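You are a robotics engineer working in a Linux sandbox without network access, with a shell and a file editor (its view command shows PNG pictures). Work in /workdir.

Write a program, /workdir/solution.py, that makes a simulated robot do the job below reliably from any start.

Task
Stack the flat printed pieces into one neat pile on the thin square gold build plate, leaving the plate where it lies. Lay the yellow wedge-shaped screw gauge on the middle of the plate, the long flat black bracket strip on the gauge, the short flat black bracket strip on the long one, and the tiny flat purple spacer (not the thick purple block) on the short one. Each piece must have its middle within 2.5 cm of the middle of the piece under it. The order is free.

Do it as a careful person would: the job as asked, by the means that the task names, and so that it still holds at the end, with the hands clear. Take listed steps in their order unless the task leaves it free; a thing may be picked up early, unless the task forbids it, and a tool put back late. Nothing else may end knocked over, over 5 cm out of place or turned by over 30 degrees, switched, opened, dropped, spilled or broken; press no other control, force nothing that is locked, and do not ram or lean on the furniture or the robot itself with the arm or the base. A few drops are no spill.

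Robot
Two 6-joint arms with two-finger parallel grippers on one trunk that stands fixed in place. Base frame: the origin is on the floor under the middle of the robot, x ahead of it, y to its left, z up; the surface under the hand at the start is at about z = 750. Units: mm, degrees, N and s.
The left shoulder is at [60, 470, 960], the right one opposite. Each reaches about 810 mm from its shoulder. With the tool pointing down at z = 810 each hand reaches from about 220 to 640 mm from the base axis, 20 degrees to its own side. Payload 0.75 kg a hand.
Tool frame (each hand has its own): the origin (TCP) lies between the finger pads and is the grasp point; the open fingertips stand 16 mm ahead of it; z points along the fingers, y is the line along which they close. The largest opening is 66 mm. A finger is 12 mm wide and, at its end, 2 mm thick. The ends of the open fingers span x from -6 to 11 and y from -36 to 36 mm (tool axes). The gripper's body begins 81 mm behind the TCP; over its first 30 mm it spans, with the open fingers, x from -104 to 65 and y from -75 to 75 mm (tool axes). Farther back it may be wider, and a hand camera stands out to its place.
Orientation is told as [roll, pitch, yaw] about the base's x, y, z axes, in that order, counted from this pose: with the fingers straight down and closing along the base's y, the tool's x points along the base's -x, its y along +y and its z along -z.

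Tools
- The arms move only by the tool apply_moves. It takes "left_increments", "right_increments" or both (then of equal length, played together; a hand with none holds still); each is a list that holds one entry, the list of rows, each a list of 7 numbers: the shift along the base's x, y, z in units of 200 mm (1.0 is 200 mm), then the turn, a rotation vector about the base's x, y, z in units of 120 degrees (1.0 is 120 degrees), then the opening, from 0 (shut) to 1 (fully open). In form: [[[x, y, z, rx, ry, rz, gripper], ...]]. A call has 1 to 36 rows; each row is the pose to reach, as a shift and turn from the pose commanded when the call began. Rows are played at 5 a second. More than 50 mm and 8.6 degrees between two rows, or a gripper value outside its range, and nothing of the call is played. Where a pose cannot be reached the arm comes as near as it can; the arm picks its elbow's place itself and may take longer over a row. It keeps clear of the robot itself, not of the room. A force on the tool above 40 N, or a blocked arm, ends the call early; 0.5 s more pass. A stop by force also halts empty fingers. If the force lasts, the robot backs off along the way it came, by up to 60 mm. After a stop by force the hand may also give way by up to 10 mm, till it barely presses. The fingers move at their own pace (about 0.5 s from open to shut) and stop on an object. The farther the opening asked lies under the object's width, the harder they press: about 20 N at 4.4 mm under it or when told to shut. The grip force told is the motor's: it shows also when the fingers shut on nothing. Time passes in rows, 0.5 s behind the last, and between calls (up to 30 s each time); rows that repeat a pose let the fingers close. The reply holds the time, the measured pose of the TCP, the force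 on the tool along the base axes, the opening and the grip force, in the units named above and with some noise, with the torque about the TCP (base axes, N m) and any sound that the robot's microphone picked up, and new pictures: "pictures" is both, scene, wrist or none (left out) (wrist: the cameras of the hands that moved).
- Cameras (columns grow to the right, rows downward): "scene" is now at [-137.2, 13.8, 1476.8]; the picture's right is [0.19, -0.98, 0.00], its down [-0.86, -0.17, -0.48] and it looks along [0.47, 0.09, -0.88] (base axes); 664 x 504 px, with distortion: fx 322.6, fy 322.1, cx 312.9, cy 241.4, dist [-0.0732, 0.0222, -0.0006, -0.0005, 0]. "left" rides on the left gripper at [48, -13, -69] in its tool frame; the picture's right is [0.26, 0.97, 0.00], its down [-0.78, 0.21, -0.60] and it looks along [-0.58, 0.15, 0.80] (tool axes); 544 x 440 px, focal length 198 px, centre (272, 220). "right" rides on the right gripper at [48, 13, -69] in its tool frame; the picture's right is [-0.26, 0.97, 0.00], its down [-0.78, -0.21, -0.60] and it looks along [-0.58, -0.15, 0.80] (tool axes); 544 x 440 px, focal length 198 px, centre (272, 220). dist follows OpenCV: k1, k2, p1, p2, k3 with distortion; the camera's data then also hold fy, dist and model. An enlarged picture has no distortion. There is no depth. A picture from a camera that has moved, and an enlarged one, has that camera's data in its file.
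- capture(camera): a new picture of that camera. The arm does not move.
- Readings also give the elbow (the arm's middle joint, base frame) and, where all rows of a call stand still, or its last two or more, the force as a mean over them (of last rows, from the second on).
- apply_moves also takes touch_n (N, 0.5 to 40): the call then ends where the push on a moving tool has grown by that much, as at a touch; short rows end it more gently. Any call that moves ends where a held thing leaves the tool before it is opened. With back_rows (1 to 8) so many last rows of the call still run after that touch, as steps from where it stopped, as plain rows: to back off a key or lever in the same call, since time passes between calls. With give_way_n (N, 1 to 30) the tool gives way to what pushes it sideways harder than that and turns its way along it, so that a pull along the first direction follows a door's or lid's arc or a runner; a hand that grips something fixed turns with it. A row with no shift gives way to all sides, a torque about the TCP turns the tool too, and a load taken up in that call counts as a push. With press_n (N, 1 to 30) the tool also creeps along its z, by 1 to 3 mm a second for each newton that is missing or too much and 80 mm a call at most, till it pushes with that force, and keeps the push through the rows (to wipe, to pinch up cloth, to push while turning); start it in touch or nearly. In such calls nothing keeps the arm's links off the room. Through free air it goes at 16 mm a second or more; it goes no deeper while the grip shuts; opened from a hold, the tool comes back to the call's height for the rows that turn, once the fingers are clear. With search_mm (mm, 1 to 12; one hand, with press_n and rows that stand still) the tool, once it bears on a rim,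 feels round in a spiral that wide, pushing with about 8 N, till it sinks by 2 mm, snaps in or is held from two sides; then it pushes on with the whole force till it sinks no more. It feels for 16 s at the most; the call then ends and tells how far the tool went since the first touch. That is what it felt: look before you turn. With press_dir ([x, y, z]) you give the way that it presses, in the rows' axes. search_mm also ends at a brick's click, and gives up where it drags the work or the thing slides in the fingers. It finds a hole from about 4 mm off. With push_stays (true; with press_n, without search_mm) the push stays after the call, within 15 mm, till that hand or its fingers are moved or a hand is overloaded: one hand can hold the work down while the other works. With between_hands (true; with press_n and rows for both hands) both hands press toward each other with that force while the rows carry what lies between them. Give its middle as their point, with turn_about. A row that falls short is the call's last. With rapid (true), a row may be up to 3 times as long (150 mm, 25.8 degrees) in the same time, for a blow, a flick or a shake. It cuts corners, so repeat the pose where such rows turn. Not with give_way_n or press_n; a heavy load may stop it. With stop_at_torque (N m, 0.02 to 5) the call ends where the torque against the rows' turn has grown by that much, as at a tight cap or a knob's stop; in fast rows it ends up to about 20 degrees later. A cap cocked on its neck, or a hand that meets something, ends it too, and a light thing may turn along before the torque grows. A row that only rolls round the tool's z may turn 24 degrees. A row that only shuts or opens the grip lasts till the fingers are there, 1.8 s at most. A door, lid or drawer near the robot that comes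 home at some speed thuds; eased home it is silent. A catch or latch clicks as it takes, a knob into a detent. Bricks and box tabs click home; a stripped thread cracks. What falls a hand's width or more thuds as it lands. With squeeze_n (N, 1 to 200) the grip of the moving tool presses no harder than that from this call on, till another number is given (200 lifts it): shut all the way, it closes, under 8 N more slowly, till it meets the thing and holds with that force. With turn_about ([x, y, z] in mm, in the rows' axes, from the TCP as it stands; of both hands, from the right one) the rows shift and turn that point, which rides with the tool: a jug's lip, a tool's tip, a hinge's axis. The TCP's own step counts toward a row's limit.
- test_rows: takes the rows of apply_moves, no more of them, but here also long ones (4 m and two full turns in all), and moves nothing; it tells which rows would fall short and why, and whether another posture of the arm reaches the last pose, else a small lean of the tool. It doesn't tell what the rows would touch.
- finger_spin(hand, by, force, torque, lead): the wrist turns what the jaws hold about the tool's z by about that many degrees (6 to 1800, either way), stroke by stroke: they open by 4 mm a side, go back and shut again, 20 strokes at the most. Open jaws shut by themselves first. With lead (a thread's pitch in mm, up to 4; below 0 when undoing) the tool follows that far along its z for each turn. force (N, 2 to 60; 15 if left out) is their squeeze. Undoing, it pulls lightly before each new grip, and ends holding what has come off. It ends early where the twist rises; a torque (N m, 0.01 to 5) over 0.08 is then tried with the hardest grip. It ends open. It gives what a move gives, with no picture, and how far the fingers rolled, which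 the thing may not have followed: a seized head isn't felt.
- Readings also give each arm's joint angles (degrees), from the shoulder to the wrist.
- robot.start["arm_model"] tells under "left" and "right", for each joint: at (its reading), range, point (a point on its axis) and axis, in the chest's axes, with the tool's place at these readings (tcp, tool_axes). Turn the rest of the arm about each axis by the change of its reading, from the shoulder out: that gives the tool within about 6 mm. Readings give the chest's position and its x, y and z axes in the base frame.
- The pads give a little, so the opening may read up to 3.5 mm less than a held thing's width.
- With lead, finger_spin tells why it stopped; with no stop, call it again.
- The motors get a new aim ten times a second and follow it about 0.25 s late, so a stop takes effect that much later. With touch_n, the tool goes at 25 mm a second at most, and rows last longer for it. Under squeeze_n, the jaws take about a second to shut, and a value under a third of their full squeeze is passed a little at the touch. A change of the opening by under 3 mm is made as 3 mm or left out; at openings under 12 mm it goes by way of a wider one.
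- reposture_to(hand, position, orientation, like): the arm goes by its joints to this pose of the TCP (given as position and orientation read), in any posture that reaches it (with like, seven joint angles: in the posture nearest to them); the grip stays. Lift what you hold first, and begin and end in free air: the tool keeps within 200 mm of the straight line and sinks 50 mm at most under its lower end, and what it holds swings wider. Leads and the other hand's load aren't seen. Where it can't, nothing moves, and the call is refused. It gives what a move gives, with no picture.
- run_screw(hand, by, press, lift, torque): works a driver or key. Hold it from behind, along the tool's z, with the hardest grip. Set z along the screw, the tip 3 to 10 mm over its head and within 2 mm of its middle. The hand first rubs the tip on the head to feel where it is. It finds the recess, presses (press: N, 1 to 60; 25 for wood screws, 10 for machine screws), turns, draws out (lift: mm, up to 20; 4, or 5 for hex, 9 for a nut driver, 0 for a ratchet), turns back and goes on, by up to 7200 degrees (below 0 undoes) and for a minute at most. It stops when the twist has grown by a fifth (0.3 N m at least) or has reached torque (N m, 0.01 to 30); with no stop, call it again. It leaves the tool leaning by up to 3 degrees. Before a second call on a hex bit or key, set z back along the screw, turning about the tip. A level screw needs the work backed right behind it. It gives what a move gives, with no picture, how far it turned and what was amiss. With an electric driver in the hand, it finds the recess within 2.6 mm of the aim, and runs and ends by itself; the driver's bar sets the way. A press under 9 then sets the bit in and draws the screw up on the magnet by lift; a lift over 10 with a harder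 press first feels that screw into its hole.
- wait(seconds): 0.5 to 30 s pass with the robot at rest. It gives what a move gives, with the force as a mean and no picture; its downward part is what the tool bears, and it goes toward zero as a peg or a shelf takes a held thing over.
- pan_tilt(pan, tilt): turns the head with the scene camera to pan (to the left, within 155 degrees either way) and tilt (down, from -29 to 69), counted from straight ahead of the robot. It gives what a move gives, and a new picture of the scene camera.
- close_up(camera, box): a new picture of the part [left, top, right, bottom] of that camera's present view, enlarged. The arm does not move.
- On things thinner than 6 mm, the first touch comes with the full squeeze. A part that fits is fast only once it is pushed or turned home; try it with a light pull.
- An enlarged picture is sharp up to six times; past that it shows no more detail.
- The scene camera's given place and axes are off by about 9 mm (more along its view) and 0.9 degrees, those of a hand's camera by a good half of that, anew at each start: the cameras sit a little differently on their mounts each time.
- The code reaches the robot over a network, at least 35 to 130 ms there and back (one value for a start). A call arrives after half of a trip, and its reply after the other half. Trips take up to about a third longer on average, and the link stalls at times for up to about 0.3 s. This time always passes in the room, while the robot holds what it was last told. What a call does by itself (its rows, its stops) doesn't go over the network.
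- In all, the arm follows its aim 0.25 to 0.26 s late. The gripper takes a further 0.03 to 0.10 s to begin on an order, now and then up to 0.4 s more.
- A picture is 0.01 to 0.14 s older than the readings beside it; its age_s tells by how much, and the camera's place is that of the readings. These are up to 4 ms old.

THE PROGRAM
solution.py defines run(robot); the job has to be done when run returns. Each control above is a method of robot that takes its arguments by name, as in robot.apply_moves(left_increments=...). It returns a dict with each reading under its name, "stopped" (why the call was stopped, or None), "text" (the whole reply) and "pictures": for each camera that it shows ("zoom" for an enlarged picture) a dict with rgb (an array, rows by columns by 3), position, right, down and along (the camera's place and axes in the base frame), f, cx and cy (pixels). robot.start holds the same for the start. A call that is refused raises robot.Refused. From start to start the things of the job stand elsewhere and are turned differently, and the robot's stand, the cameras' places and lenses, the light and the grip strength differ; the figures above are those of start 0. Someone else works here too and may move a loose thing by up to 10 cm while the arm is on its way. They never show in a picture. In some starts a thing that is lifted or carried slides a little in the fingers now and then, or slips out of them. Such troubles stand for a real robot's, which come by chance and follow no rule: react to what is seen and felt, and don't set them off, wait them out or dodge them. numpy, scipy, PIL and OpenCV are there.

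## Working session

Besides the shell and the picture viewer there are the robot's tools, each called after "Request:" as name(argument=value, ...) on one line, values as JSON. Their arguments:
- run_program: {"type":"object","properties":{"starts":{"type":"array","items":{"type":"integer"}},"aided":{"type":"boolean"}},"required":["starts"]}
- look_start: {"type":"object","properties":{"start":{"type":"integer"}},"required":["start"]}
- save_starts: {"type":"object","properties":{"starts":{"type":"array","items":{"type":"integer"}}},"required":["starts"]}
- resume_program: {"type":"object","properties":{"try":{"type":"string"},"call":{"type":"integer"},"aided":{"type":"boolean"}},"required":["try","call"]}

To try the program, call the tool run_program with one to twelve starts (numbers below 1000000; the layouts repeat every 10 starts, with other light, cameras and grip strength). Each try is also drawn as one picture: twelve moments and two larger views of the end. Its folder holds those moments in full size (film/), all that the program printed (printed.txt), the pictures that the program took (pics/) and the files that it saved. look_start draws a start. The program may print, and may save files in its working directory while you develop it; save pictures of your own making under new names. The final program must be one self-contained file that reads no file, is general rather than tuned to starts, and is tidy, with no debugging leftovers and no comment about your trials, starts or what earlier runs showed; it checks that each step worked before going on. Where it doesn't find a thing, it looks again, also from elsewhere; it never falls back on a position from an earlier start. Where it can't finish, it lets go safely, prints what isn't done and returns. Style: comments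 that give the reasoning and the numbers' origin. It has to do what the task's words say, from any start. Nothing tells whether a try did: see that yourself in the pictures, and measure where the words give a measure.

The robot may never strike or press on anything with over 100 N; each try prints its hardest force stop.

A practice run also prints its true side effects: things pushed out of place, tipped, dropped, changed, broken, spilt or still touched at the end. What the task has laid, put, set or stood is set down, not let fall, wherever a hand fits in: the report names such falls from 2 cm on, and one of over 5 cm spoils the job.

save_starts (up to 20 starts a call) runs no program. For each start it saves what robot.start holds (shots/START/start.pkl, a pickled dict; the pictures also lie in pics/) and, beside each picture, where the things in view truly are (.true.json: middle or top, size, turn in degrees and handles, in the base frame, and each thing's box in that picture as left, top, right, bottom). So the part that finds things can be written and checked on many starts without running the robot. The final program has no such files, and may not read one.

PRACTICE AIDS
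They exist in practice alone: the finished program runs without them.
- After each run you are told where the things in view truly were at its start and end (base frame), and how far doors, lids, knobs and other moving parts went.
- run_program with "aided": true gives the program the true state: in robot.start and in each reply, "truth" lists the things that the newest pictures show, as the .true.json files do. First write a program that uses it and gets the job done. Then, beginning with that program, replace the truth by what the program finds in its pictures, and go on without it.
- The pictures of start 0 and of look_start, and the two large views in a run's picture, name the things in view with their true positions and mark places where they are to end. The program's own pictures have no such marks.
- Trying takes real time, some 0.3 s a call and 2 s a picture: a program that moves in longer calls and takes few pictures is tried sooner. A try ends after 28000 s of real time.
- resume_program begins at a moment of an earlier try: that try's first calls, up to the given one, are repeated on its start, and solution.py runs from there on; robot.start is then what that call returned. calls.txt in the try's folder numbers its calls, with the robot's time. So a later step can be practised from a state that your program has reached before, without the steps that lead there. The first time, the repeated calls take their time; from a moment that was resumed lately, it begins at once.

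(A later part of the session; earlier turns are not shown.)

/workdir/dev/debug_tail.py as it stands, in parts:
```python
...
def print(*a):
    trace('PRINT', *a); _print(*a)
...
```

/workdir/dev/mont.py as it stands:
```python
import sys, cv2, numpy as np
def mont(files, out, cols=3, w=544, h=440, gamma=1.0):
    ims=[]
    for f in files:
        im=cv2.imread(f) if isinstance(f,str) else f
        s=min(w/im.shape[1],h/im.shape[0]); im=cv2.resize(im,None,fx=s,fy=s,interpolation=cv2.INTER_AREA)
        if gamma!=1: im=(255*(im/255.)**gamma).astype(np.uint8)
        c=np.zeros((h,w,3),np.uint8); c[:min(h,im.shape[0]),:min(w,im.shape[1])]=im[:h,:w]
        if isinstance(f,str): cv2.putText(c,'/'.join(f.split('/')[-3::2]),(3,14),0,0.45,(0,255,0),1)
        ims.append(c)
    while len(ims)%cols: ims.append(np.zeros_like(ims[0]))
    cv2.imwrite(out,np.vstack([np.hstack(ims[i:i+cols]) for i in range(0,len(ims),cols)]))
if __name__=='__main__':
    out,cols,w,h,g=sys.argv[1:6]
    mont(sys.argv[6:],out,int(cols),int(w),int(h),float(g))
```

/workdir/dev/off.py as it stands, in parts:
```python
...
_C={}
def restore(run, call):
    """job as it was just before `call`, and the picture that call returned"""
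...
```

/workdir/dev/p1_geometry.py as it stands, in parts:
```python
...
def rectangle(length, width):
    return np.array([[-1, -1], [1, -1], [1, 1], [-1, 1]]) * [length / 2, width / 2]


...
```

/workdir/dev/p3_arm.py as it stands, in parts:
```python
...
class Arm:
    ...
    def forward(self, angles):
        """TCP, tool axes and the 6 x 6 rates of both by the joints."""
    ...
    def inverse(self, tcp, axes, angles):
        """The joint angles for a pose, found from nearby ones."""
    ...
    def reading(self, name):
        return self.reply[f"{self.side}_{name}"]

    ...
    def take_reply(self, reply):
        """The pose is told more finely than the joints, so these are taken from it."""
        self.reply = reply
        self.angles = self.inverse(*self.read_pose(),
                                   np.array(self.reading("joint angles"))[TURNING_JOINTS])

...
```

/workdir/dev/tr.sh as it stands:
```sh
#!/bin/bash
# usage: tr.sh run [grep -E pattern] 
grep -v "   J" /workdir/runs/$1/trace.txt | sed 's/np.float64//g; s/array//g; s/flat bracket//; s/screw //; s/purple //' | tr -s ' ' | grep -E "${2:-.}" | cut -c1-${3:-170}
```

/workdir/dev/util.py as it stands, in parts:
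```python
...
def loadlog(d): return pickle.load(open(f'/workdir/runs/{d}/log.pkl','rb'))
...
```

```bash
cd /workdir/dev; ./tr.sh 010_start1 "again|anywhere|shut|in hand|eased|opened|risen|PRINT|STOP|hold|real|TRUTH|slack|grip|calib" 190
```

```text
[1] TRUTH gauge [362.0, 145.0, 751.0] -90.0 0 [750.0, 753.0]
[1] TRUTH gold build plate [321.0, -62.0, 751.0] 88.0 0 [750.0, 751.0]
[1] TRUTH long [402.0, -170.0, 751.0] 0.0 0 [750.0, 752.0]
[1] TRUTH short [420.0, 136.0, 751.0] 0.0 0 [750.0, 752.0]
[1] TRUTH spacer [357.0, -315.0, 753.0] -158.0 0 [750.0, 757.0]
[16] slack left [0.18 1.34 0. 0. 0.27 0.18]
[33] slack right [0.12 0.97 0.21 0.09 0.22 0.01]
[45] calib 0 [320.5 -63.5 -2.5 748.7 -4.6 -1.8 -14.8 1.5 -1.1 -0.4] [[0, 129, 74, 0, 50, 29, 64, 64, 155, 119, 133, 63, 64, 64, 145, 116, 124, 57], [0, 129, 74, 0, 50, 29, 64, 64, 155, 118, 
[45] anywhere spacer (([ 359.9, -316.6, 21.8]), 0.93)
[45] anywhere short (([424.5, 134. , 0. ]), (0.79))
[45] anywhere long (([ 405.3, -171.7, -0.2]), (0.84))
[45] anywhere gauge None
[45] again gold build plate 12 [320.5 -63.5 -2.5] 748.7 -> (([320.6, -63.4, -2.5]), (0.96))
[45] again spacer 12 [ 359.9 -316.6 21.8] 748.7 -> (([ 359.9, -316.6, 21.8]), 0.93)
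[45] again short 12 [424.5 134. 0. ] 748.7 -> (([424.4, 133.9, -0.3]), (0.78))
[45] again long 12 [ 405.3 -171.7 -0.2] 748.7 -> (([ 405.3, -171.7, -0.2]), (0.86))
[47] anywhere gauge None
[49] anywhere gauge None
[51] anywhere gauge None
[53] anywhere gauge None
[55] anywhere gauge None
[57] anywhere gauge None
[61] anywhere gauge None
[63] anywhere gauge None
[65] anywhere gauge None
[67] anywhere gauge None
[69] anywhere gauge None
[71] anywhere gauge None
[71] PRINT Taking a new look: the gauge is not to be seen.
[80] again spacer 12 [ 359.9 -316.6 21.8] 748.7 -> (([ 359.9, -316.7, 21.8]), 0.93)
[80] again short 12 [424.4 133.9 -0.3] 748.7 -> (([424.2, 133.8, -0.4]), (0.8))
[80] again long 12 [ 405.3 -171.7 -0.2] 748.7 -> (([ 405.2, -171.7, -0.2]), (0.86))
[80] anywhere gauge (([357.4, 137.3, -89.3]), (0.37))
[80] again gold build plate 12 [320.6 -63.4 -2.5] 748.7 -> (([320.3, -63.3, -2.5]), (0.97))
[80] again gauge 12 [357.4 137.3 -89.3] 748.7 -> (([357.5, 137.3, -89.3]), (0.46))
[80] grip gauge left [ 0.1 -0.4 9. ] ((28.75), 6.0, 3, (-72.45866775705946))
[82] again gauge 25 [357.5 137.3 -89.3] 748.7 -> (([354.4, 144.4, -89.6]), (0.84))
[82] grip gauge left [ 0.1 -0.4 9. ] ((28.75), 6.0, 3, (-72.45866775705946))
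[84] again gauge 12 [354.4 144.4 -89.6] 748.7 -> (([354.6, 144.6, -89.5]), (0.87))
[95] TRUTH gauge [364.0, 145.0, 752.0] -90.0 0 [750.0, 753.0]
[95] shut 28.8 32.5 [ 0.9 -1. -0.9]
[96] TRUTH gauge [363.0, 144.0, 752.0] -90.0 0 [750.0, 753.0]
[97] TRUTH gauge [363.0, 144.0, 752.0] -90.0 1 [750.0, 754.0]
[98] TRUTH gauge [364.0, 143.0, 754.0] -90.0 1 [752.0, 756.0]
[99] TRUTH gauge [363.0, 145.0, 781.0] -90.0 1 [779.0, 783.0]
[99] hold 28.8 [354.6 143.9 777.5]
[100] TRUTH gauge [297.0, -66.0, 770.0] -81.0 1 [767.0, 773.0]
[100] hold 28.2 [289.6 -69.2 767.1]
[101] TRUTH gauge [297.0, -66.0, 770.0] -81.0 1 [768.0, 773.0]
[101] in hand (([-0.8, -0.8, 1. ]), (0.43))
[101] again gold build plate 15 [320.3 -63.3 -2.5] 748.7 -> (([321.5, -65.1, -2.8]), (0.84))
[102] TRUTH gauge [322.0, -54.0, 772.0] -23.0 1 [769.0, 774.0]
[103] TRUTH gauge [322.0, -53.0, 767.0] -22.0 1 [765.0, 769.0]
[104] TRUTH gauge [324.0, -55.0, 760.0] -22.0 1 [758.0, 763.0]
[105] TRUTH gauge [323.0, -54.0, 759.0] -22.0 1 [757.0, 761.0]
[106] TRUTH gauge [324.0, -54.0, 759.0] -22.0 1 [757.0, 761.0]
[107] TRUTH gauge [324.0, -54.0, 759.0] -22.0 1 [757.0, 762.0]
[108] TRUTH gauge [324.0, -54.0, 760.0] -22.0 1 [757.0, 762.0]
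[109] TRUTH gauge [326.0, -58.0, 769.0] -22.0 1 [766.0, 771.0]
[109] eased [ 2.7 -4.2 15.3] 28.2
[110] TRUTH gauge [327.0, -60.0, 753.0] -19.0 0 [751.0, 754.0]
[110] opened [ 3. -4.7 16.9]
[111] risen [ 1. -0.3 27.7]
[113] again gauge 15 [321.5 -65.1 -21.8] 749.7 -> None
[113] PRINT Taking a new look: the gauge does not lie in the middle of the gold build plate.
[124] again gauge 12 [321.5 -65.1 -21.8] 749.7 -> (([326.7, -72.2, -18.6]), (0.59))
[124] again spacer 12 [ 359.9 -316.7 21.8] 748.7 -> (([ 359.9, -316.7, 21.6]), 0.93)
[124] again short 12 [424.2 133.8 -0.4] 748.7 -> (([424.2, 133.9, -0.2]), (0.8))
[124] again long 12 [ 405.2 -171.7 -0.2] 748.7 -> (([ 405.2, -171.7, -0.1]), (0.86))
[124] again gold build plate 12 [321.5 -65.1 -2.8] 748.7 -> (([320.5, -63.5, -2.4]), (0.96))
[124] grip long right [16. 0. 0.] ((15.5), 6.0, 0, (-9.570275563261816))
[126] again long 25 [ 405.2 -171.7 -0.1] 748.7 -> (([ 405.8, -172.9, -0.1]), (0.77))
[126] grip long right [16. 0. 0.] ((15.5), 6.0, 0, (-9.570275563261816))
[128] again long 12 [ 405.8 -172.9 -0.1] 748.7 -> (([ 406.2, -173. , -0.1]), (0.61))
[141] TRUTH long [402.0, -170.0, 751.0] 0.0 0 [750.0, 753.0]
[141] shut 14.7 32.7 [ 1.7 0.4 -1.6]
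[142] TRUTH long [403.0, -169.0, 751.0] 0.0 0 [750.0, 753.0]
[143] TRUTH long [403.0, -168.0, 751.0] 0.0 1 [750.0, 753.0]
[144] TRUTH long [399.0, -172.0, 776.0] 0.0 1 [774.0, 778.0]
[144] hold 14.7 [ 420.7 -174.4 773.2]
[145] TRUTH long [326.0, -104.0, 780.0] -9.0 1 [778.0, 783.0]
[145] hold 14.7 [ 347.5 -108.5 777.8]
[146] in hand (([-1.5, -0.8, -0.2]), (0.64))
[146] again gauge 15 [326.7 -72.2 -18.6] 749.7 -> (([333.5, -73.9, -18.5]), (0.86))
[147] TRUTH long [329.0, -71.0, 782.0] -9.0 1 [779.0, 784.0]
[148] TRUTH long [329.0, -70.0, 770.0] -9.0 1 [768.0, 772.0]
[149] TRUTH long [330.0, -69.0, 768.0] -9.0 1 [765.0, 770.0]
[150] TRUTH long [328.0, -71.0, 760.0] -9.0 1 [758.0, 762.0]
[152] TRUTH long [327.0, -72.0, 758.0] -9.0 1 [756.0, 759.0]
[153] TRUTH long [328.0, -72.0, 757.0] -9.0 1 [755.0, 759.0]
[154] TRUTH long [328.0, -72.0, 756.0] -9.0 1 [754.0, 758.0]
[156] TRUTH long [328.0, -71.0, 755.0] -9.0 0 [754.0, 756.0]
[158] TRUTH long [329.0, -71.0, 755.0] -9.0 0 [754.0, 757.0]
[160] TRUTH long [329.0, -71.0, 756.0] -9.0 0 [754.0, 757.0]
[161] TRUTH long [329.0, -71.0, 756.0] -9.0 0 [755.0, 757.0]
[161] eased [ 0. -0.1 0.4] 14.7
[162] TRUTH long [330.0, -70.0, 755.0] -9.0 0 [754.0, 757.0]
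[162] opened [0.4 0.3 0.8]
[163] risen [-0.9 -1.5 12.2]
[165] again long 15 [333.5 -73.9 -9.5] 752.7 -> (([334. , -72.5, -9.6]), (0.52))
[165] grip short left [0. 0. 0.] ((12.5), 6.0, 12, (-9.618131633422166))
[170] again short 25 [424.2 133.9 -0.2] 748.7 -> (([423.6, 135.7, -0.5]), (0.76))
[170] grip short left [0. 0. 0.] ((12.5), 6.0, 12, (-9.618131633422166))
[172] again short 12 [423.6 135.7 -0.5] 748.7 -> (([423.3, 135.7, -0.2]), (0.79))
[183] STOPPED stopped in row 1 (left hand): the force on the tool passed its limit at 40 N (the readings are from after the stop); the commanded pose is now the measured one
[183] TRUTH short [420.0, 135.0, 752.0] 0.0 0 [750.0, 753.0]
[183] PRINT Taking a new look: the left arm was stopped: stopped in row 1 (left hand): the force on the tool passed its limit at 40 N (the readings are from after the stop); the commanded po
[184] TRUTH short [419.0, 136.0, 832.0] 0.0 0 [830.0, 833.0]
[185] TRUTH short [420.0, 136.0, 843.0] 0.0 0 [842.0, 844.0]
[186] TRUTH short [298.0, 395.0, 997.0] 0.0 11 [991.0, 1002.0]
[187] TRUTH short [299.0, 398.0, 984.0] -3.0 11 [978.0, 989.0]
[188] TRUTH short [299.0, 398.0, 983.0] -3.0 12 [977.0, 989.0]
[194] again long 12 [334. -72.5 -9.6] 752.7 -> (([333. , -71.4, -9.7]), (0.43))
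[194] again spacer 12 [ 359.9 -316.7 21.6] 748.7 -> (([ 359.9, -316.6, 21.4]), 0.93)
[194] again short 12 [423.3 135.7 -0.2] 748.7 -> None
[194] anywhere short None
[194] again gauge 12 [333.5 -73.9 -18.5] 749.7 -> (([326. , -74.2, -17.8]), (0.38))
[194] again gold build plate 12 [320.5 -63.5 -2.4] 748.7 -> (([320.6, -63.4, -2.4]), (0.97))
[194] grip gauge right [ 0.1 -0.4 9. ] ((28.75), 6.0, 0, (-62.414995202798195))
[195] TRUTH short [298.0, 399.0, 982.0] -3.0 12 [976.0, 987.0]
[196] again gauge 25 [326. -74.2 -17.8] 749.7 -> (([325.4, -75.9, -17.5]), (0.4))
[196] grip gauge right [ 0.1 -0.4 9. ] ((28.75), 6.0, 0, (-62.414995202798195))
[197] TRUTH short [298.0, 399.0, 981.0] -3.0 12 [976.0, 987.0]
[198] again gauge 12 [325.4 -75.9 -17.5] 749.7 -> None
[198] grip gauge right [ 0.1 -0.4 9. ] ((28.75), 6.0, 0, (-62.414995202798195))
[200] TRUTH short [298.0, 399.0, 981.0] -3.0 12 [975.0, 987.0]
[201] again gauge 25 [325.4 -75.9 -17.5] 749.7 -> (([326.5, -74.7, -17.9]), (0.56))
[201] grip gauge right [ 0.1 -0.4 9. ] ((28.75), 6.0, 0, (-62.414995202798195))
[203] again gauge 12 [326.5 -74.7 -17.9] 749.7 -> (([325.1, -77.8, -16.7]), (0.36))
[210] TRUTH gauge [327.0, -66.0, 753.0] -18.0 0 [751.0, 754.0]
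[210] TRUTH long [329.0, -77.0, 755.0] -7.0 0 [754.0, 757.0]
[210] shut 14.7 32.9 [0.6 0.3 1.8]
[211] TRUTH gauge [327.0, -67.0, 753.0] -18.0 0 [751.0, 754.0]
[211] TRUTH long [328.0, -79.0, 755.0] -7.0 0 [754.0, 757.0]
[211] TRUTH short [298.0, 399.0, 981.0] -3.0 12 [975.0, 986.0]
[212] TRUTH long [328.0, -78.0, 756.0] -7.0 0 [754.0, 757.0]
[213] TRUTH long [328.0, -78.0, 755.0] -7.0 0 [754.0, 757.0]
[213] PRINT Taking a new look: the fingers did not close on the gauge.
[216] TRUTH short [298.0, 399.0, 980.0] -3.0 12 [975.0, 986.0]
[224] again long 12 [333. -71.4 -9.7] 752.7 -> (([331.8, -79.7, -7.5]), (0.47))
[224] again spacer 12 [ 359.9 -316.6 21.4] 748.7 -> (([ 359.9, -316.7, 21.6]), 0.93)
[224] anywhere short None
[224] again gauge 12 [325.1 -77.8 -16.7] 749.7 -> (([325.5, -80. , -17.3]), (0.46))
[224] again gold build plate 12 [320.6 -63.4 -2.4] 748.7 -> (([320.3, -63.3, -2.4]), (0.97))
[224] grip gauge right [ 0.1 -0.4 9. ] ((28.75), 6.0, 0, (107.59956231528889))
[225] TRUTH short [298.0, 400.0, 980.0] -3.0 12 [974.0, 986.0]
[226] again gauge 25 [325.5 -80. -17.3] 749.7 -> None
[226] PRINT Taking a new look: the gauge is not where it was.
[237] again long 12 [331.8 -79.7 -7.5] 752.7 -> (([331.7, -79.7, -7.5]), (0.47))
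[237] again spacer 12 [ 359.9 -316.7 21.6] 748.7 -> (([ 359.9, -316.7, 21.6]), 0.93)
[237] anywhere short None
[237] again gauge 12 [325.5 -80. -17.3] 749.7 -> (([325.2, -80.9, -16.9]), (0.37))
[237] again gold build plate 12 [320.3 -63.3 -2.4] 748.7 -> (([320.4, -63.2, -2.5]), (0.96))
[237] PRINT Not done. Still to be laid: gauge, long , short flat bracket, spacer
[237] real time 902 clock 315.1
```

```bash
cd /workdir/dev; ./tr.sh 010_start8 "again|anywhere|shut|in hand|eased|opened|risen|PRINT|STOP|hold|real|TRUTH screw|TRUTH gauge|slack|grip|calib" 190
```

```text
[1] TRUTH gauge [323.0, 152.0, 751.0] -90.0 0 [750.0, 753.0]
[16] slack left [0.09 1. 0.45 0.14 0.12 0.13]
[33] slack right [0.11 1.25 0. 0.09 0.39 0.19]
[45] calib 0 [454. -37.4 92.4 750.9 -0.4 1.9 -75.1 -0.3 0.2 0.2] [[0, 81, 4, 0, 178, 35, 64, 64, 128, 105, 151, 46, 64, 64, 149, 118, 160, 55], [0, 60, 4, 0, 100, 35, 64, 64, 27, 11, 55, 29,
[45] calib 90 [467. -35.3 182. 747.6 -2. -0.1 -18.2 -0.1 0.3 0.5] [[0, 74, 4, 0, 178, 34, 64, 64, 129, 109, 152, 52, 64, 64, 144, 114, 156, 49], [0, 74, 4, 0, 178, 34, 64, 64, 129, 109, 152,
[45] anywhere spacer (([ 343.7, -349.3, 150.9]), 0.85)
[45] anywhere short (([543.3, 215.7, -0.8]), (0.83))
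[45] anywhere long (([ 499.6, -161.7, -0.9]), (0.84))
[45] anywhere gauge (([317.8, 140.9, -90.1]), (0.65))
[45] again gold build plate 12 [467. -35.3 182. ] 747.6 -> (([467.1, -35.2, 182. ]), (0.96))
[45] again spacer 12 [ 343.7 -349.3 150.9] 747.6 -> (([ 343.7, -349.3, 150.9]), 0.85)
[45] again short 12 [543.3 215.7 -0.8] 747.6 -> (([543.1, 215.6, -0.7]), (0.8))
[45] again long 12 [ 499.6 -161.7 -0.9] 747.6 -> (([ 499.6, -161.6, -0.8]), (0.85))
[45] again gauge 12 [317.8 140.9 -90.1] 747.6 -> (([318. , 140.9, -90.3]), (0.7))
[45] grip gauge left [ 0.1 -0.4 9. ] ((28.75), 6.0, 21, (-27.967322756621343))
[47] again gauge 25 [318. 140.9 -90.3] 747.6 -> (([314.9, 146.3, -91.1]), (0.94))
[47] grip gauge left [ 0.1 -0.4 9. ] ((28.75), 6.0, 21, (-27.967322756621343))
[49] again gauge 12 [314.9 146.3 -91.1] 747.6 -> (([314.3, 146.2, -91.2]), (0.91))
[57] TRUTH gauge [327.0, 148.0, 752.0] -93.0 1 [750.0, 754.0]
[57] shut 25.8 32.7 [ 3.9 -1.8 1.8]
[58] TRUTH gauge [327.0, 148.0, 752.0] -94.0 2 [750.0, 755.0]
[59] STOPPED stopped in row 3 (left hand): the held thing left the tool; the commanded pose is now the measured one
[59] TRUTH gauge [323.0, 147.0, 751.0] -97.0 0 [750.0, 753.0]
[59] PRINT Taking a new look: the left arm was stopped: stopped in row 3 (left hand): the held thing left the tool; the commanded pose is now the measured one.
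[70] anywhere gauge (([316.4, 137.4, -97.3]), (0.72))
[70] again spacer 12 [ 343.7 -349.3 150.9] 747.6 -> (([ 343.8, -349.3, 151.2]), 0.85)
[70] again short 12 [543.1 215.6 -0.7] 747.6 -> (([543.1, 215.5, -0.8]), (0.84))
[70] again long 12 [ 499.6 -161.6 -0.8] 747.6 -> (([ 499.5, -161.6, -0.8]), (0.84))
[70] again gold build plate 12 [467.1 -35.2 182. ] 747.6 -> (([467.2, -35.1, 182. ]), (0.97))
[70] again gauge 12 [316.4 137.4 -97.3] 747.6 -> (([316.4, 137.4, -97.4]), (0.78))
[70] grip gauge left [ 0.1 -0.4 9. ] ((28.75), 6.0, 21, (-27.952765238534198))
[72] again gauge 25 [316.4 137.4 -97.4] 747.6 -> (([314.6, 143. , -97.8]), (0.94))
[72] grip gauge left [ 0.1 -0.4 9. ] ((28.75), 6.0, 21, (-27.952765238534198))
[73] TRUTH gauge [375.0, 128.0, 751.0] -98.0 0 [750.0, 753.0]
[74] again gauge 12 [314.6 143. -97.8] 747.6 -> None
[74] grip gauge left [ 0.1 -0.4 9. ] ((28.75), 6.0, 21, (-27.952765238534198))
[77] again gauge 25 [314.6 143. -97.8] 747.6 -> None
[77] PRINT Taking a new look: the gauge is not where it was.
[87] again gauge 12 [314.6 143. -97.8] 747.6 -> None
[87] anywhere gauge (([368.2, 117.1, -97.8]), (0.68))
[87] again spacer 12 [ 343.8 -349.3 151.2] 747.6 -> (([ 343.7, -349.3, 151.2]), 0.85)
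[87] again short 12 [543.1 215.5 -0.8] 747.6 -> (([543.1, 215.5, -0.9]), (0.83))
[87] again long 12 [ 499.5 -161.6 -0.8] 747.6 -> (([ 499.5, -161.6, -0.8]), (0.85))
[87] again gold build plate 12 [467.2 -35.1 182. ] 747.6 -> (([467.3, -35.4, 182.1]), (0.97))
[87] again gauge 12 [368.2 117.1 -97.8] 747.6 -> (([367.8, 117.1, -98.1]), (0.74))
[87] grip gauge left [ 0.1 -0.4 9. ] ((28.75), 6.0, 21, (-27.938207720447167))
[89] again gauge 25 [367.8 117.1 -98.1] 747.6 -> (([366. , 123. , -98.6]), (0.93))
[89] grip gauge left [ 0.1 -0.4 9. ] ((28.75), 6.0, 21, (-27.938207720447167))
[91] again gauge 12 [366. 123. -98.6] 747.6 -> (([365.4, 123.4, -98.7]), (0.89))
[102] TRUTH gauge [377.0, 124.0, 752.0] -100.0 0 [750.0, 753.0]
[102] shut 25.5 32.7 [ 2.8 -2.7 1.6]
[103] TRUTH gauge [377.0, 124.0, 752.0] -101.0 1 [750.0, 754.0]
[104] TRUTH gauge [377.0, 124.0, 752.0] -103.0 1 [750.0, 755.0]
[105] STOPPED stopped in row 3 (left hand): the held thing left the tool; the commanded pose is now the measured one
[105] TRUTH gauge [360.0, 127.0, 751.0] -104.0 0 [750.0, 753.0]
[105] PRINT Taking a new look: the left arm was stopped: stopped in row 3 (left hand): the held thing left the tool; the commanded pose is now the measured one.
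[116] anywhere gauge (([ 353.4, 117.3, -104.1]), (0.73))
[116] again spacer 12 [ 343.7 -349.3 151.2] 747.6 -> (([ 343.8, -349.3, 151.1]), 0.85)
[116] again short 12 [543.1 215.5 -0.9] 747.6 -> (([543.2, 215.5, -0.7]), (0.83))
[116] again long 12 [ 499.5 -161.6 -0.8] 747.6 -> (([ 499.5, -161.5, -0.8]), (0.84))
[116] again gold build plate 12 [467.3 -35.4 182.1] 747.6 -> (([467.4, -35.3, 182.1]), (0.97))
[116] again gauge 12 [ 353.4 117.3 -104.1] 747.6 -> (([ 353. , 117.3, -104.4]), (0.79))
[116] grip gauge left [ 0.1 -0.4 9. ] ((28.75), 6.0, 21, (-27.923650202360022))
[118] again gauge 25 [ 353. 117.3 -104.4] 747.6 -> (([ 352.1, 123.7, -104.6]), (0.95))
[118] grip gauge left [ 0.1 -0.4 9. ] ((28.75), 6.0, 21, (-27.923650202360022))
[120] again gauge 12 [ 352.1 123.7 -104.6] 747.6 -> (([ 351.6, 123.7, -104.7]), (0.86))
[129] TRUTH gauge [361.0, 125.0, 751.0] -105.0 0 [750.0, 753.0]
[129] shut 25.8 32.8 [ 0.9 -1.3 1.7]
[130] TRUTH gauge [362.0, 126.0, 752.0] -104.0 0 [750.0, 753.0]
[131] TRUTH gauge [362.0, 126.0, 751.0] -106.0 0 [750.0, 753.0]
[132] TRUTH gauge [362.0, 125.0, 752.0] -108.0 0 [750.0, 753.0]
[133] STOPPED stopped in row 1 (left hand): the held thing left the tool; the commanded pose is now the measured one
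[133] TRUTH gauge [358.0, 123.0, 751.0] -112.0 0 [750.0, 753.0]
[133] PRINT Taking a new look: the left arm was stopped: stopped in row 1 (left hand): the held thing left the tool; the commanded pose is now the measured one.
[144] anywhere gauge (([ 350.4, 114.9, -112.4]), (0.78))
[144] again spacer 12 [ 343.8 -349.3 151.1] 747.6 -> (([ 343.8, -349.3, 151.1]), 0.85)
[144] again short 12 [543.2 215.5 -0.7] 747.6 -> (([543.1, 215.5, -0.8]), (0.83))
[144] again long 12 [ 499.5 -161.5 -0.8] 747.6 -> (([ 499.5, -161.6, -0.9]), (0.84))
[144] again gold build plate 12 [467.4 -35.3 182.1] 747.6 -> (([467.1, -35.2, 182.1]), (0.97))
[144] again gauge 12 [ 350.4 114.9 -112.4] 747.6 -> (([ 350.4, 114.9, -111.8]), (0.86))
[144] grip gauge left [ 0.1 -0.4 9. ] ((28.75), 6.0, 21, (-27.90909268427299))
[146] again gauge 25 [ 350.4 114.9 -111.8] 747.6 -> (([ 349.5, 121.3, -112.8]), (0.93))
[146] grip gauge left [ 0.1 -0.4 9. ] ((28.75), 6.0, 21, (-27.90909268427299))
[148] again gauge 12 [ 349.5 121.3 -112.8] 747.6 -> (([ 349.2, 121.5, -112.8]), (0.66))
[159] TRUTH gauge [357.0, 116.0, 752.0] -119.0 1 [750.0, 754.0]
[159] shut 25.8 33.3 [ 2.1 -1.4 0.9]
[161] TRUTH gauge [357.0, 117.0, 752.0] -119.0 1 [750.0, 754.0]
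[162] TRUTH gauge [357.0, 114.0, 753.0] -121.0 2 [751.0, 756.0]
[163] TRUTH gauge [351.0, 119.0, 772.0] -121.0 1 [770.0, 775.0]
[163] hold 23.6 [346.2 124.7 771.8]
[164] STOPPED stopped in row 17 (left hand): the held thing left the tool; the commanded pose is now the measured one
[164] TRUTH gauge [492.0, -7.0, 753.0] -42.0 0 [751.0, 754.0]
[164] PRINT Taking a new look: the left arm was stopped: stopped in row 17 (left hand): the held thing left the tool; the commanded pose is now the measured one.
[175] anywhere gauge (([485.5, -22.5, -43.1]), (0.68))
[175] again spacer 12 [ 343.8 -349.3 151.1] 747.6 -> (([ 343.8, -349.3, 151.2]), 0.85)
[175] again short 12 [543.1 215.5 -0.8] 747.6 -> (([543.1, 215.5, -0.7]), (0.83))
[175] again long 12 [ 499.5 -161.6 -0.9] 747.6 -> (([ 499.4, -161.6, -0.9]), (0.84))
[175] again gold build plate 12 [467.1 -35.2 182.1] 747.6 -> (([467.2, -35.1, 182.1]), (0.97))
[175] again gauge 12 [485.5 -22.5 -43.1] 748.6 -> (([484.6, -22.5, -43. ]), (0.78))
[175] PRINT Not done. Still to be laid: gauge, long , short flat bracket, spacer
[175] real time 764 clock 267.6
```

```bash
cd /workdir/dev; ./tr.sh 010_start7 "shut|in hand|eased|opened|risen|PRINT|STOP|hold|real|TRUTH|slack|grip|None" 150 | awk '!/grip/ || !seen[$0 ~ /grip/ ? $3 $4 $5 $6 $7 : NR]++' | cut -c1-140
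```

```text
[1] TRUTH gauge [314.0, 186.0, 751.0] -90.0 0 [750.0, 753.0]
[1] TRUTH gold build plate [329.0, -20.0, 751.0] -20.0 0 [750.0, 751.0]
[1] TRUTH long [338.0, -286.0, 751.0] 0.0 0 [750.0, 752.0]
[1] TRUTH short [311.0, 129.0, 751.0] 0.0 0 [750.0, 752.0]
[1] TRUTH spacer [396.0, -245.0, 753.0] -159.0 0 [750.0, 757.0]
[16] slack left [0.12 1.2 0. 0.09 0.22 0.33]
[33] slack right [0.17 1.13 0.15 0.04 0.21 0.16]
[45] grip gauge left [ 0.1 -0.4 9. ] ((28.75), 6.0, 0, (-19.368676190960628))
[58] TRUTH gauge [313.0, 186.0, 752.0] -90.0 0 [750.0, 753.0]
[58] shut 28.8 33.0 [-1.9 -0. -0.2]
[60] TRUTH gauge [313.0, 186.0, 752.0] -90.0 0 [750.0, 754.0]
[61] TRUTH gauge [312.0, 190.0, 776.0] -90.0 1 [774.0, 779.0]
[61] hold 28.5 [294.9 191.6 774.7]
[62] TRUTH gauge [355.0, 23.0, 776.0] -29.0 1 [774.0, 778.0]
[62] hold 28.5 [344.3 14.1 773.6]
[63] in hand (([10.5, 4.6, 2.6]), (0.57))
[64] TRUTH gauge [328.0, -5.0, 776.0] -32.0 0 [774.0, 778.0]
[65] TRUTH gauge [328.0, -7.0, 769.0] -33.0 0 [767.0, 770.0]
[66] TRUTH gauge [329.0, -8.0, 765.0] -32.0 0 [763.0, 767.0]
[67] TRUTH gauge [329.0, -7.0, 762.0] -33.0 0 [760.0, 763.0]
[68] TRUTH gauge [328.0, -6.0, 759.0] -32.0 0 [758.0, 761.0]
[69] TRUTH gauge [328.0, -6.0, 759.0] -32.0 0 [757.0, 761.0]
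[70] TRUTH gauge [327.0, -5.0, 756.0] -32.0 1 [754.0, 758.0]
[71] TRUTH gauge [327.0, -4.0, 755.0] -32.0 1 [753.0, 757.0]
[72] TRUTH gauge [327.0, -4.0, 753.0] -32.0 1 [751.0, 756.0]
[73] TRUTH gauge [327.0, -4.0, 753.0] -32.0 1 [751.0, 755.0]
[75] TRUTH gauge [328.0, -5.0, 753.0] -32.0 0 [751.0, 754.0]
[77] TRUTH gauge [327.0, -4.0, 753.0] -32.0 0 [751.0, 755.0]
[78] TRUTH gauge [328.0, -5.0, 753.0] -32.0 0 [751.0, 755.0]
[79] TRUTH gauge [328.0, -5.0, 753.0] -32.0 0 [752.0, 755.0]
[79] eased [ 0. 0.6 -0.3] 28.5
[80] TRUTH gauge [328.0, -5.0, 753.0] -31.0 0 [751.0, 754.0]
[80] opened [ 0.2 0.4 -0.5]
[81] risen [-0.6 2.1 12.9]
[83] PRINT Taking a new look: the gauge does not lie in the middle of the gold build plate.
[94] grip long right [0. 0. 0.] ((15.5), 6.0, 0, (-21.49804300220856))
[108] TRUTH long [338.0, -287.0, 751.0] 0.0 1 [750.0, 753.0]
[108] shut 14.8 33.1 [ 0.7 -0.9 1.5]
[109] TRUTH long [338.0, -286.0, 751.0] 0.0 1 [750.0, 753.0]
[110] TRUTH long [339.0, -285.0, 753.0] 0.0 1 [751.0, 754.0]
[111] TRUTH long [338.0, -287.0, 778.0] 0.0 1 [777.0, 780.0]
[111] hold 14.8 [ 335.7 -284.8 778.5]
[112] STOPPED stopped in row 10 (right hand): the held thing left the tool; the commanded pose is now the measured one
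[112] TRUTH long [320.0, -118.0, 752.0] -19.0 0 [751.0, 754.0]
[112] PRINT Taking a new look: the right arm was stopped: stopped in row 10 (right hand): the held thing left the tool; the commanded pose i
[135] TRUTH gauge [328.0, -4.0, 753.0] -31.0 0 [751.0, 754.0]
[135] TRUTH gold build plate [329.0, -19.0, 751.0] -20.0 0 [750.0, 751.0]
[135] TRUTH long [321.0, -117.0, 752.0] -19.0 0 [751.0, 754.0]
[136] TRUTH gauge [327.0, -10.0, 753.0] -32.0 0 [751.0, 754.0]
[136] TRUTH gold build plate [328.0, -25.0, 751.0] -20.0 0 [750.0, 751.0]
[136] TRUTH long [321.0, -118.0, 753.0] -19.0 1 [751.0, 754.0]
[136] shut 14.8 33.1 [-1.2 0.4 -0.2]
[137] TRUTH long [321.0, -117.0, 753.0] -19.0 1 [751.0, 754.0]
[140] TRUTH long [322.0, -121.0, 778.0] -19.0 1 [777.0, 780.0]
[140] hold 14.8 [ 317. -118.5 776.5]
[141] TRUTH long [319.0, -50.0, 780.0] -22.0 1 [779.0, 782.0]
[141] hold 14.8 [312.6 -47.6 777.4]
[142] in hand (([ 1.3, -0. , -0.2]), (0.73))
[143] TRUTH long [328.0, -22.0, 778.0] -22.0 1 [777.0, 780.0]
[144] TRUTH long [327.0, -21.0, 772.0] -23.0 1 [770.0, 773.0]
[145] TRUTH long [328.0, -19.0, 768.0] -23.0 1 [767.0, 770.0]
[146] TRUTH long [328.0, -19.0, 765.0] -23.0 1 [763.0, 766.0]
[147] TRUTH long [327.0, -21.0, 761.0] -23.0 1 [760.0, 763.0]
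[148] TRUTH long [326.0, -21.0, 761.0] -23.0 1 [759.0, 762.0]
[149] TRUTH long [326.0, -22.0, 760.0] -23.0 1 [759.0, 762.0]
[150] TRUTH long [325.0, -23.0, 759.0] -23.0 1 [758.0, 760.0]
[151] TRUTH long [325.0, -23.0, 758.0] -23.0 0 [757.0, 760.0]
[152] TRUTH long [325.0, -24.0, 756.0] -23.0 0 [755.0, 758.0]
[153] TRUTH long [325.0, -24.0, 756.0] -23.0 0 [754.0, 757.0]
[155] TRUTH gauge [327.0, -9.0, 753.0] -32.0 0 [751.0, 754.0]
[156] TRUTH long [325.0, -23.0, 756.0] -23.0 0 [754.0, 757.0]
[158] TRUTH long [325.0, -23.0, 756.0] -23.0 0 [755.0, 757.0]
[159] TRUTH long [325.0, -24.0, 756.0] -23.0 0 [755.0, 758.0]
[159] eased [-2.2 -2.5 -0.3] 14.8
[160] TRUTH long [325.0, -23.0, 755.0] -23.0 0 [754.0, 757.0]
[160] opened [-2.1 -1.2 1.4]
[161] risen [-2.9 -2.2 14.4]
[163] grip short left [0. 0. 0.] ((12.5), 6.0, 0, (-22.333917203504))
[179] TRUTH short [311.0, 129.0, 752.0] 0.0 0 [750.0, 753.0]
[179] shut 11.8 32.9 [-1.2 0.5 -0.3]
[181] TRUTH short [312.0, 130.0, 752.0] 0.0 0 [750.0, 753.0]
[182] STOPPED stopped in row 5 (left hand): the held thing left the tool; the commanded pose is now the measured one
[182] TRUTH short [308.0, 134.0, 751.0] -1.0 0 [750.0, 752.0]
[182] PRINT Taking a new look: the left arm was stopped: stopped in row 5 (left hand): the held thing left the tool; the commanded pose is n
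[207] TRUTH short [308.0, 135.0, 752.0] -1.0 0 [750.0, 753.0]
[207] shut 11.8 33.3 [-0.2 0.7 -0.3]
[208] TRUTH short [309.0, 135.0, 752.0] -1.0 0 [750.0, 753.0]
[210] TRUTH short [306.0, 138.0, 776.0] -1.0 1 [775.0, 778.0]
[210] hold 11.8 [300.5 139.6 774.5]
[211] TRUTH short [346.0, 3.0, 778.0] -23.0 1 [776.0, 779.0]
[211] hold 11.8 [340.4 5.5 774.7]
[212] in hand (([ 0.2, -0. , 0.3]), (0.49))
[213] TRUTH short [326.0, -23.0, 777.0] -23.0 0 [776.0, 778.0]
[214] TRUTH short [327.0, -26.0, 775.0] -22.0 1 [774.0, 777.0]
[215] TRUTH short [326.0, -25.0, 770.0] -23.0 1 [769.0, 771.0]
[216] TRUTH short [325.0, -22.0, 763.0] -23.0 0 [761.0, 764.0]
[217] TRUTH short [325.0, -21.0, 762.0] -23.0 0 [760.0, 763.0]
[218] TRUTH short [324.0, -21.0, 760.0] -23.0 0 [759.0, 762.0]
[219] TRUTH short [324.0, -21.0, 759.0] -23.0 1 [758.0, 761.0]
[220] TRUTH long [325.0, -23.0, 755.0] -23.0 0 [754.0, 756.0]
[220] TRUTH short [324.0, -21.0, 758.0] -23.0 1 [757.0, 760.0]
[221] TRUTH long [325.0, -24.0, 755.0] -23.0 0 [754.0, 756.0]
[221] TRUTH short [324.0, -22.0, 758.0] -23.0 0 [757.0, 759.0]
[222] TRUTH long [325.0, -25.0, 755.0] -23.0 0 [754.0, 756.0]
[222] TRUTH short [325.0, -22.0, 758.0] -23.0 0 [757.0, 759.0]
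[223] TRUTH long [326.0, -26.0, 755.0] -23.0 0 [754.0, 756.0]
[223] TRUTH short [325.0, -23.0, 758.0] -23.0 0 [757.0, 759.0]
[224] TRUTH short [325.0, -24.0, 758.0] -23.0 0 [757.0, 759.0]
[225] TRUTH long [326.0, -26.0, 755.0] -23.0 0 [754.0, 757.0]
[225] TRUTH short [325.0, -24.0, 759.0] -23.0 0 [757.0, 760.0]
[225] eased [-0.9 -0.7 0.7] 11.8
[226] TRUTH short [325.0, -24.0, 758.0] -23.0 0 [757.0, 759.0]
[226] opened [-0.1 -2. 1.1]
[227] risen [-2.1 1.7 9. ]
[229] grip spacer right [0. 0. 0.] ((9.5), 6.0, 0, (-21.649700801829965))
[247] TRUTH spacer [398.0, -249.0, 754.0] -159.0 0 [750.0, 757.0]
[247] shut 8.8 32.8 [ 3.5 -2.1 1.5]
[248] TRUTH spacer [397.0, -247.0, 754.0] -159.0 1 [750.0, 758.0]
[249] TRUTH spacer [397.0, -246.0, 754.0] -159.0 1 [751.0, 758.0]
[250] TRUTH spacer [394.0, -245.0, 779.0] -159.0 1 [775.0, 783.0]
[250] hold 8.8 [ 393. -240.7 776.4]
[251] TRUTH spacer [316.0, -60.0, 779.0] 158.0 1 [775.0, 782.0]
[251] hold 8.8 [313.8 -59.2 773.6]
[252] TRUTH spacer [316.0, -60.0, 778.0] 158.0 1 [775.0, 782.0]
[252] in hand None
[253] TRUTH spacer [322.0, -24.0, 778.0] 158.0 1 [774.0, 781.0]
[254] TRUTH spacer [323.0, -21.0, 776.0] 158.0 1 [772.0, 780.0]
[255] TRUTH spacer [323.0, -24.0, 770.0] 158.0 1 [766.0, 774.0]
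[256] TRUTH spacer [321.0, -23.0, 767.0] 158.0 1 [763.0, 770.0]
[257] TRUTH spacer [321.0, -23.0, 766.0] 158.0 1 [762.0, 769.0]
[258] TRUTH spacer [321.0, -23.0, 765.0] 158.0 1 [761.0, 769.0]
[259] TRUTH long [326.0, -26.0, 755.0] -23.0 0 [754.0, 756.0]
[259] TRUTH short [325.0, -24.0, 758.0] -23.0 0 [756.0, 759.0]
[259] TRUTH spacer [320.0, -23.0, 763.0] 158.0 1 [759.0, 767.0]
[260] TRUTH spacer [320.0, -23.0, 763.0] 158.0 1 [759.0, 766.0]
[263] TRUTH short [324.0, -24.0, 758.0] -23.0 0 [756.0, 759.0]
[263] TRUTH spacer [321.0, -23.0, 763.0] 158.0 1 [759.0, 767.0]
[264] TRUTH spacer [320.0, -24.0, 763.0] 158.0 1 [760.0, 767.0]
[264] eased [-1.9 -0.8 0.2] 8.8
[265] TRUTH long [326.0, -26.0, 755.0] -23.0 0 [754.0, 757.0]
[265] TRUTH short [324.0, -24.0, 758.0] -23.0 0 [757.0, 759.0]
[265] TRUTH spacer [320.0, -24.0, 763.0] 158.0 0 [759.0, 766.0]
[265] opened [-1.8 -0.5 0.7]
[266] risen [-3.2 -2.3 12. ]
[279] again gauge 12 [315.7 -17.6 -31.1] 750.5 -> None
[279] PRINT The pile is complete.
[279] real time 971 clock 372.0
```

```bash
cd /workdir/dev; ./tr.sh 010_start1 "^\[(10[2-9]|17[3-9]|18[0-4])\]" 150; grep -E "^\[(10[2-9])\]    J" /workdir/runs/010_start1/trace.txt | tr -s ' '
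```

```text
[102] TRUTH gauge [322.0, -54.0, 772.0] -23.0 1 [769.0, 774.0]
[103] TRUTH gauge [322.0, -53.0, 767.0] -22.0 1 [765.0, 769.0]
[103] down [-0.7 0.6 13.9] [-15.5, 28.7, 2.8]
[104] TRUTH gauge [324.0, -55.0, 760.0] -22.0 1 [758.0, 763.0]
[104] down [ 1.1 -1.2 7.2] [4.8, -11.4, 1.0]
[105] TRUTH gauge [323.0, -54.0, 759.0] -22.0 1 [757.0, 761.0]
[105] down [0.6 0. 5.7] [-6.7, 12.5, -1.8]
[106] TRUTH gauge [324.0, -54.0, 759.0] -22.0 1 [757.0, 761.0]
[106] touch left [0.7 0.1 5.9] -0.2 [-5.9, 11.3, -0.4] [0.1 0. 0.2]
[107] TRUTH gauge [324.0, -54.0, 759.0] -22.0 1 [757.0, 762.0]
[107] touch left [0.8 0. 6.1] -0.2 [-6.4, 12.3, 0.7] [0.1 0. 0.3]
[108] TRUTH gauge [324.0, -54.0, 760.0] -22.0 1 [757.0, 762.0]
[108] touch left [ 1. -0.1 6.2] -0.1 [-7.2, 14.3, 1.6] [-0. 0. 0.3]
[109] TRUTH gauge [326.0, -58.0, 769.0] -22.0 1 [766.0, 771.0]
[109] liftoff 9.01
[109] eased [ 2.7 -4.2 15.3] 28.2
[173] down [ 0.5 -0.3 14.1] [2.1, -2.3, 6.1]
[174] down [0.2 1.1 8.5] [-4.5, 5.4, 4.1]
[175] down [-0.4 -0.3 6. ] [1.6, 0.5, 5.5]
[176] touch left [-1. -0.5 4.4] 1.61 [0.7, 1.5, 5.7] [ 0.1 -0.1 -0.2]
[177] touch left [-1.1 -0.2 3.9] 0.5 [3.5, -1.8, 4.6] [ 0.1 -0.1 -0.2]
[178] touch left [-1.2 -0.2 3.4] 0.5 [0.9, -0.4, 5.6] [ 0.1 -0.1 -0.3]
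[179] touch left [-2.1 0.2 1. ] 2.42 [-1.9, 3.4, 6.1] [ 0.3 0.1 -0.2]
[180] touch left [-2.1 -0. -0.1] 1.09 [-2.3, 3.0, 5.4] [ 0.2 0. -0.2]
[181] touch left [-2. -0. -0.7] 0.6 [-3.6, 4.2, 7.6] [ 0.2 0. -0.3]
[182] touch left [-1.9 -0.1 -0.7] 0.0 [-0.9, 1.1, 9.8] [ 0.2 0. -0.3]
[183] STOPPED stopped in row 1 (left hand): the force on the tool passed its limit at 40 N (the readings are from after the stop); the commanded pose 
[183] TRUTH short [420.0, 135.0, 752.0] 0.0 0 [750.0, 753.0]
[183] PRINT Taking a new look: the left arm was stopped: stopped in row 1 (left hand): the force on the tool passed its limit at 40 N (the readings ar
[184] TRUTH short [419.0, 136.0, 832.0] 0.0 0 [830.0, 833.0]
[102] J l 12 want [-2.4 3.22 -6.41 -2.48 3.02 56.63] got [-2.33 2.66 -5.49 -2.39 2.42 56.55] trail [ 0.12 0.22 1.15 0.03 -0.59 -0.36]
[103] J l 1 want [-0.06 0.82 -0.82 -0.09 0.24 0.1 ] got [-0.05 0.67 -0.5 -0.01 0.2 0.16] trail [ 0.14 0.06 1.46 0.1 -0.62 -0.3 ]
[104] J l 1 want [-0.01 0.49 -0.22 -0.08 -0.4 -0.04] got [ 0.02 1.11 -0.92 -0.28 -0.5 0.29] trail [ 0.16 0.68 0.76 -0.1 -0.19 0.12]
[105] J l 1 want [-0.03 -0.34 0.77 0.2 -0.25 -0.32] got [-0.08 -0.04 0.36 0.19 -0.08 -0.21] trail [ 0.12 1.65 0.36 -0.1 -0.01 0.23]
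```

```bash
cd /workdir/dev; cat > t.py <<'E'
exec(open('off.py').read())
log=loadlog('010_start1')
for i in (182,183,184): print(i,log[i][0],np.round(log[i][1]['left_increments'][0][:2],3).tolist()); print(log[i][2]['text'][:1500].split('truth')[0][:900]); print()
E
python3 t.py
```

```text
182 apply_moves [[0.0, 0.0, -0.006, 0.0, 0.0, 0.0, 0.371], [0.0, 0.0, -0.006, 0.0, 0.0, 0.0, 0.371]]
clock: 252.9
left_position: [418.0, 136.7, 767.5]
left_orientation: [0.1, -11.5, 3.1]
left_ft_force: [-0.9, 1.1, 9.8]
left_wrist_torque: [0.23, 0.44, 0.09]
left_gripper_width: 24.3
left_grasp_force: 0.0
left_joint angles: [46.6, 38.6, 0.0, 91.7, -13.0, 43.1, 58.7]
left_elbow: [221.1, 300.1, 1157.0]
right_position: [298.2, -400.1, 998.0]
right_orientation: [0.0, 0.3, -0.3]
right_ft_force: [-4.0, -1.2, -0.5]
right_wrist_torque: [0.12, -0.02, -0.02]
right_gripper_width: 65.8
right_grasp_force: 0.0
right_joint angles: [16.3, -19.4, 0.0, 121.9, 0.1, 77.8, 16.6]
right_elbow: [17.9, -481.9, 1263.1]
left joints allow a turn about the tool's z of: [230.0, -110.0]
chest position: [-0.3, -0.0, 960.1]
chest axes: [[1.0, 0.0, 0.0002], [0.0, 1.0, 0.0], [-0.0002, 0.0, 1.0]]
head pan, tilt: [0.0, 56.1]

183 apply_moves [[0.0, 0.0, 0.0, 0.0, 0.0, 0.0, 0.0], [0.0, 0.0, 0.0, 0.0, 0.0, 0.0, 0.0]]
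clock: 253.7
left_position: [417.9, 135.3, 767.7]
left_orientation: [-0.1, -11.7, 3.1]
left_ft_force: [1.0, -1.7, -0.1]
left_mean force: [-1.07, 2.17, 11.23]
left_wrist_torque: [-0.06, -0.05, -0.02]
left_gripper_width: 11.8
left_grasp_force: 32.8
left_joint angles: [46.7, 38.6, 0.0, 91.6, -13.0, 42.8, 58.7]
left_elbow: [220.1, 300.0, 1157.2]
right_position: [298.2, -400.1, 998.0]
right_orientation: [0.0, 0.3, -0.3]
right_ft_force: [-1.7, -1.1, -2.4]
right_mean force: [-3.68, -1.19, -0.4]
right_wrist_torque: [0.17, -0.4, -0.08]
right_gripper_width: 65.8
right_grasp_force: 0.1
right_joint angles: [16.3, -19.4, 0.0, 121.9, 0.1, 77.8, 16.6]
right_elbow: [17.9, -481.9, 1263.1]
left joints allow a turn about the tool's z of: [230.0, -110.0]
chest position: [-0.2, -0.0, 960.1]
chest axes: [[1.0, 0.0, 0.0001], [0.0, 1.0, 0.0], [-0.0001, 0.0, 1.0]]
head pan, tilt: [0.0, 56.1]
stops so far: 1, the

184 apply_moves [[0.019, -0.019, 0.238, -0.012, -0.013, -0.001, 0.0], [0.014, -0.014, 0.362, -0.013, -0.012, -0.001, 0.0]]
clock: 255.1
left_position: [416.8, 137.3, 847.9]
left_orientation: [-0.3, -11.9, 3.1]
left_ft_force: [-0.5, -0.8, -9.1]
left_wrist_torque: [-0.24, -0.32, -0.08]
left_gripper_width: 11.7
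left_grasp_force: 33.1
left_joint angles: [46.6, 29.3, 0.0, 90.4, -11.1, 52.8, 55.8]
left_elbow: [197.0, 324.8, 1192.0]
right_position: [298.2, -400.1, 998.0]
right_orientation: [0.0, 0.3, -0.3]
right_ft_force: [-2.9, -0.7, -1.9]
right_wrist_torque: [0.15, -0.34, -0.07]
right_gripper_width: 65.8
right_grasp_force: 0.1
right_joint angles: [16.3, -19.4, 0.0, 121.9, 0.1, 77.8, 16.6]
right_elbow: [17.9, -481.9, 1263.1]
left joints allow a turn about the tool's z of: [230.0, -120.0]
chest position: [-0.1, -0.0, 960.1]
chest axes: [[1.0, 0.0, 0.0], [0.0, 1.0, 0.0], [0.0, 0.0, 1.0]]
head pan, tilt: [0.0, 56.1]
stops so far: 1, the hardest at 40 N
```

```bash
cd /workdir/dev; cat > t2.py <<'E'
exec(open('off.py').read())
import matplotlib; matplotlib.use('Agg'); import matplotlib.pyplot as plt
runs=['010_start1','010_start7','010_start8']
fig,ax=plt.subplots(len(runs),5,figsize=(20,4*len(runs)))
for k,run in enumerate(runs):
    job,_,log=restore(run,50); snap=_C[run][1]
    for ai,arm in enumerate(job.arms):
        E,T=[],[]
        for i,(n,kw,r) in enumerate(log):
            if n!='apply_moves' or f'{arm.side}_increments' not in kw or i not in snap or r['stopped']: continue
            arm.take_reply(r)
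            cmd=snap[i]['arms'][ai][2]
            try: q=arm.inverse(*cmd,arm.angles)
            except Trouble: continue
            rates=arm.forward(arm.angles)[2]
            Jv=np.degrees(rates[:3])/1000; Jw=rates[3:]
            tau=Jv.T@arm.reading('ft_force')+Jw.T@arm.reading('wrist_torque')
            E.append(q-arm.angles); T.append(tau)
        E,T=np.array(E),np.array(T)
        for j in range(5): ax[k,j].plot(E[:,j],T[:,j],'.'); ax[k,j].grid(True); ax[k,j].set_title(f'{run} j{j}'); ax[k,j].set_xlim(-3,3)
plt.tight_layout(); plt.savefig('m.png',dpi=70)
E
python3 t2.py
```

```text
Traceback (most recent call last):
  File "/workdir/dev/t2.py", line 2, in <module>
    import matplotlib; matplotlib.use('Agg'); import matplotlib.pyplot as plt
    ^^^^^^^^^^^^^^^^^
ModuleNotFoundError: No module named 'matplotlib'
```

```bash
cd /workdir/dev; cat >> util.py <<'E'

def scatter(series, xlim, ylim, title='', size=(380,300)):
    import cv2, numpy as np
    im=np.full((size[1],size[0],3),255,np.uint8)
    X=lambda x:int((x-xlim[0])/(xlim[1]-xlim[0])*size[0]); Y=lambda y:int((ylim[1]-y)/(ylim[1]-ylim[0])*size[1])
    for x in np.arange(np.ceil(xlim[0]),xlim[1]): cv2.line(im,(X(x),0),(X(x),size[1]),(220,220,220) if x else (120,120,120))
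    for y in np.arange(np.ceil(ylim[0]),ylim[1]): cv2.line(im,(0,Y(y)),(size[0],Y(y)),(220,220,220) if y else (120,120,120))
    for (xs,ys),c in zip(series,[(200,0,0),(0,0,220),(0,150,0),(150,0,150)]):
        for x,y in zip(xs,ys): cv2.circle(im,(X(x),Y(y)),2,c,-1)
    cv2.putText(im,title,(4,14),0,.45,(0,0,0)); cv2.rectangle(im,(0,0),(size[0]-1,size[1]-1),(0,0,0))
    return im
E
cat > t2.py <<'E'
exec(open('off.py').read())
from util import scatter
runs=['010_start1','010_start7','010_start8']
rows=[]
for k,run in enumerate(runs):
    job,_,log=restore(run,50); snap=_C[run][1]; D=[]
    for ai,arm in enumerate(job.arms):
        E,T=[],[]
        for i,(n,kw,r) in enumerate(log):
            if n!='apply_moves' or f'{arm.side}_increments' not in kw or i not in snap or r['stopped']: continue
            arm.take_reply(r)
            cmd=snap[i]['arms'][ai][2]
            try: q=arm.inverse(*cmd,arm.angles)
            except Trouble: continue
            rates=arm.forward(arm.angles)[2]
            Jv=np.degrees(rates[:3])/1000; Jw=rates[3:]
            tau=Jv.T@arm.reading('ft_force')+Jw.T@arm.reading('wrist_torque')
            E.append(q-arm.angles); T.append(tau)
        D.append((np.array(E),np.array(T)))
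    rows.append(np.hstack([scatter([(E[:,j],T[:,j]) for E,T in D],(-3,3),(-7,7) if j<3 else (-1.5,1.5),f'{run} j{j} torque vs cmd-actual') for j in range(4)]))
cv2.imwrite('m.png',np.vstack(rows))
E
python3 t2.py
```

```text
(no output)
```

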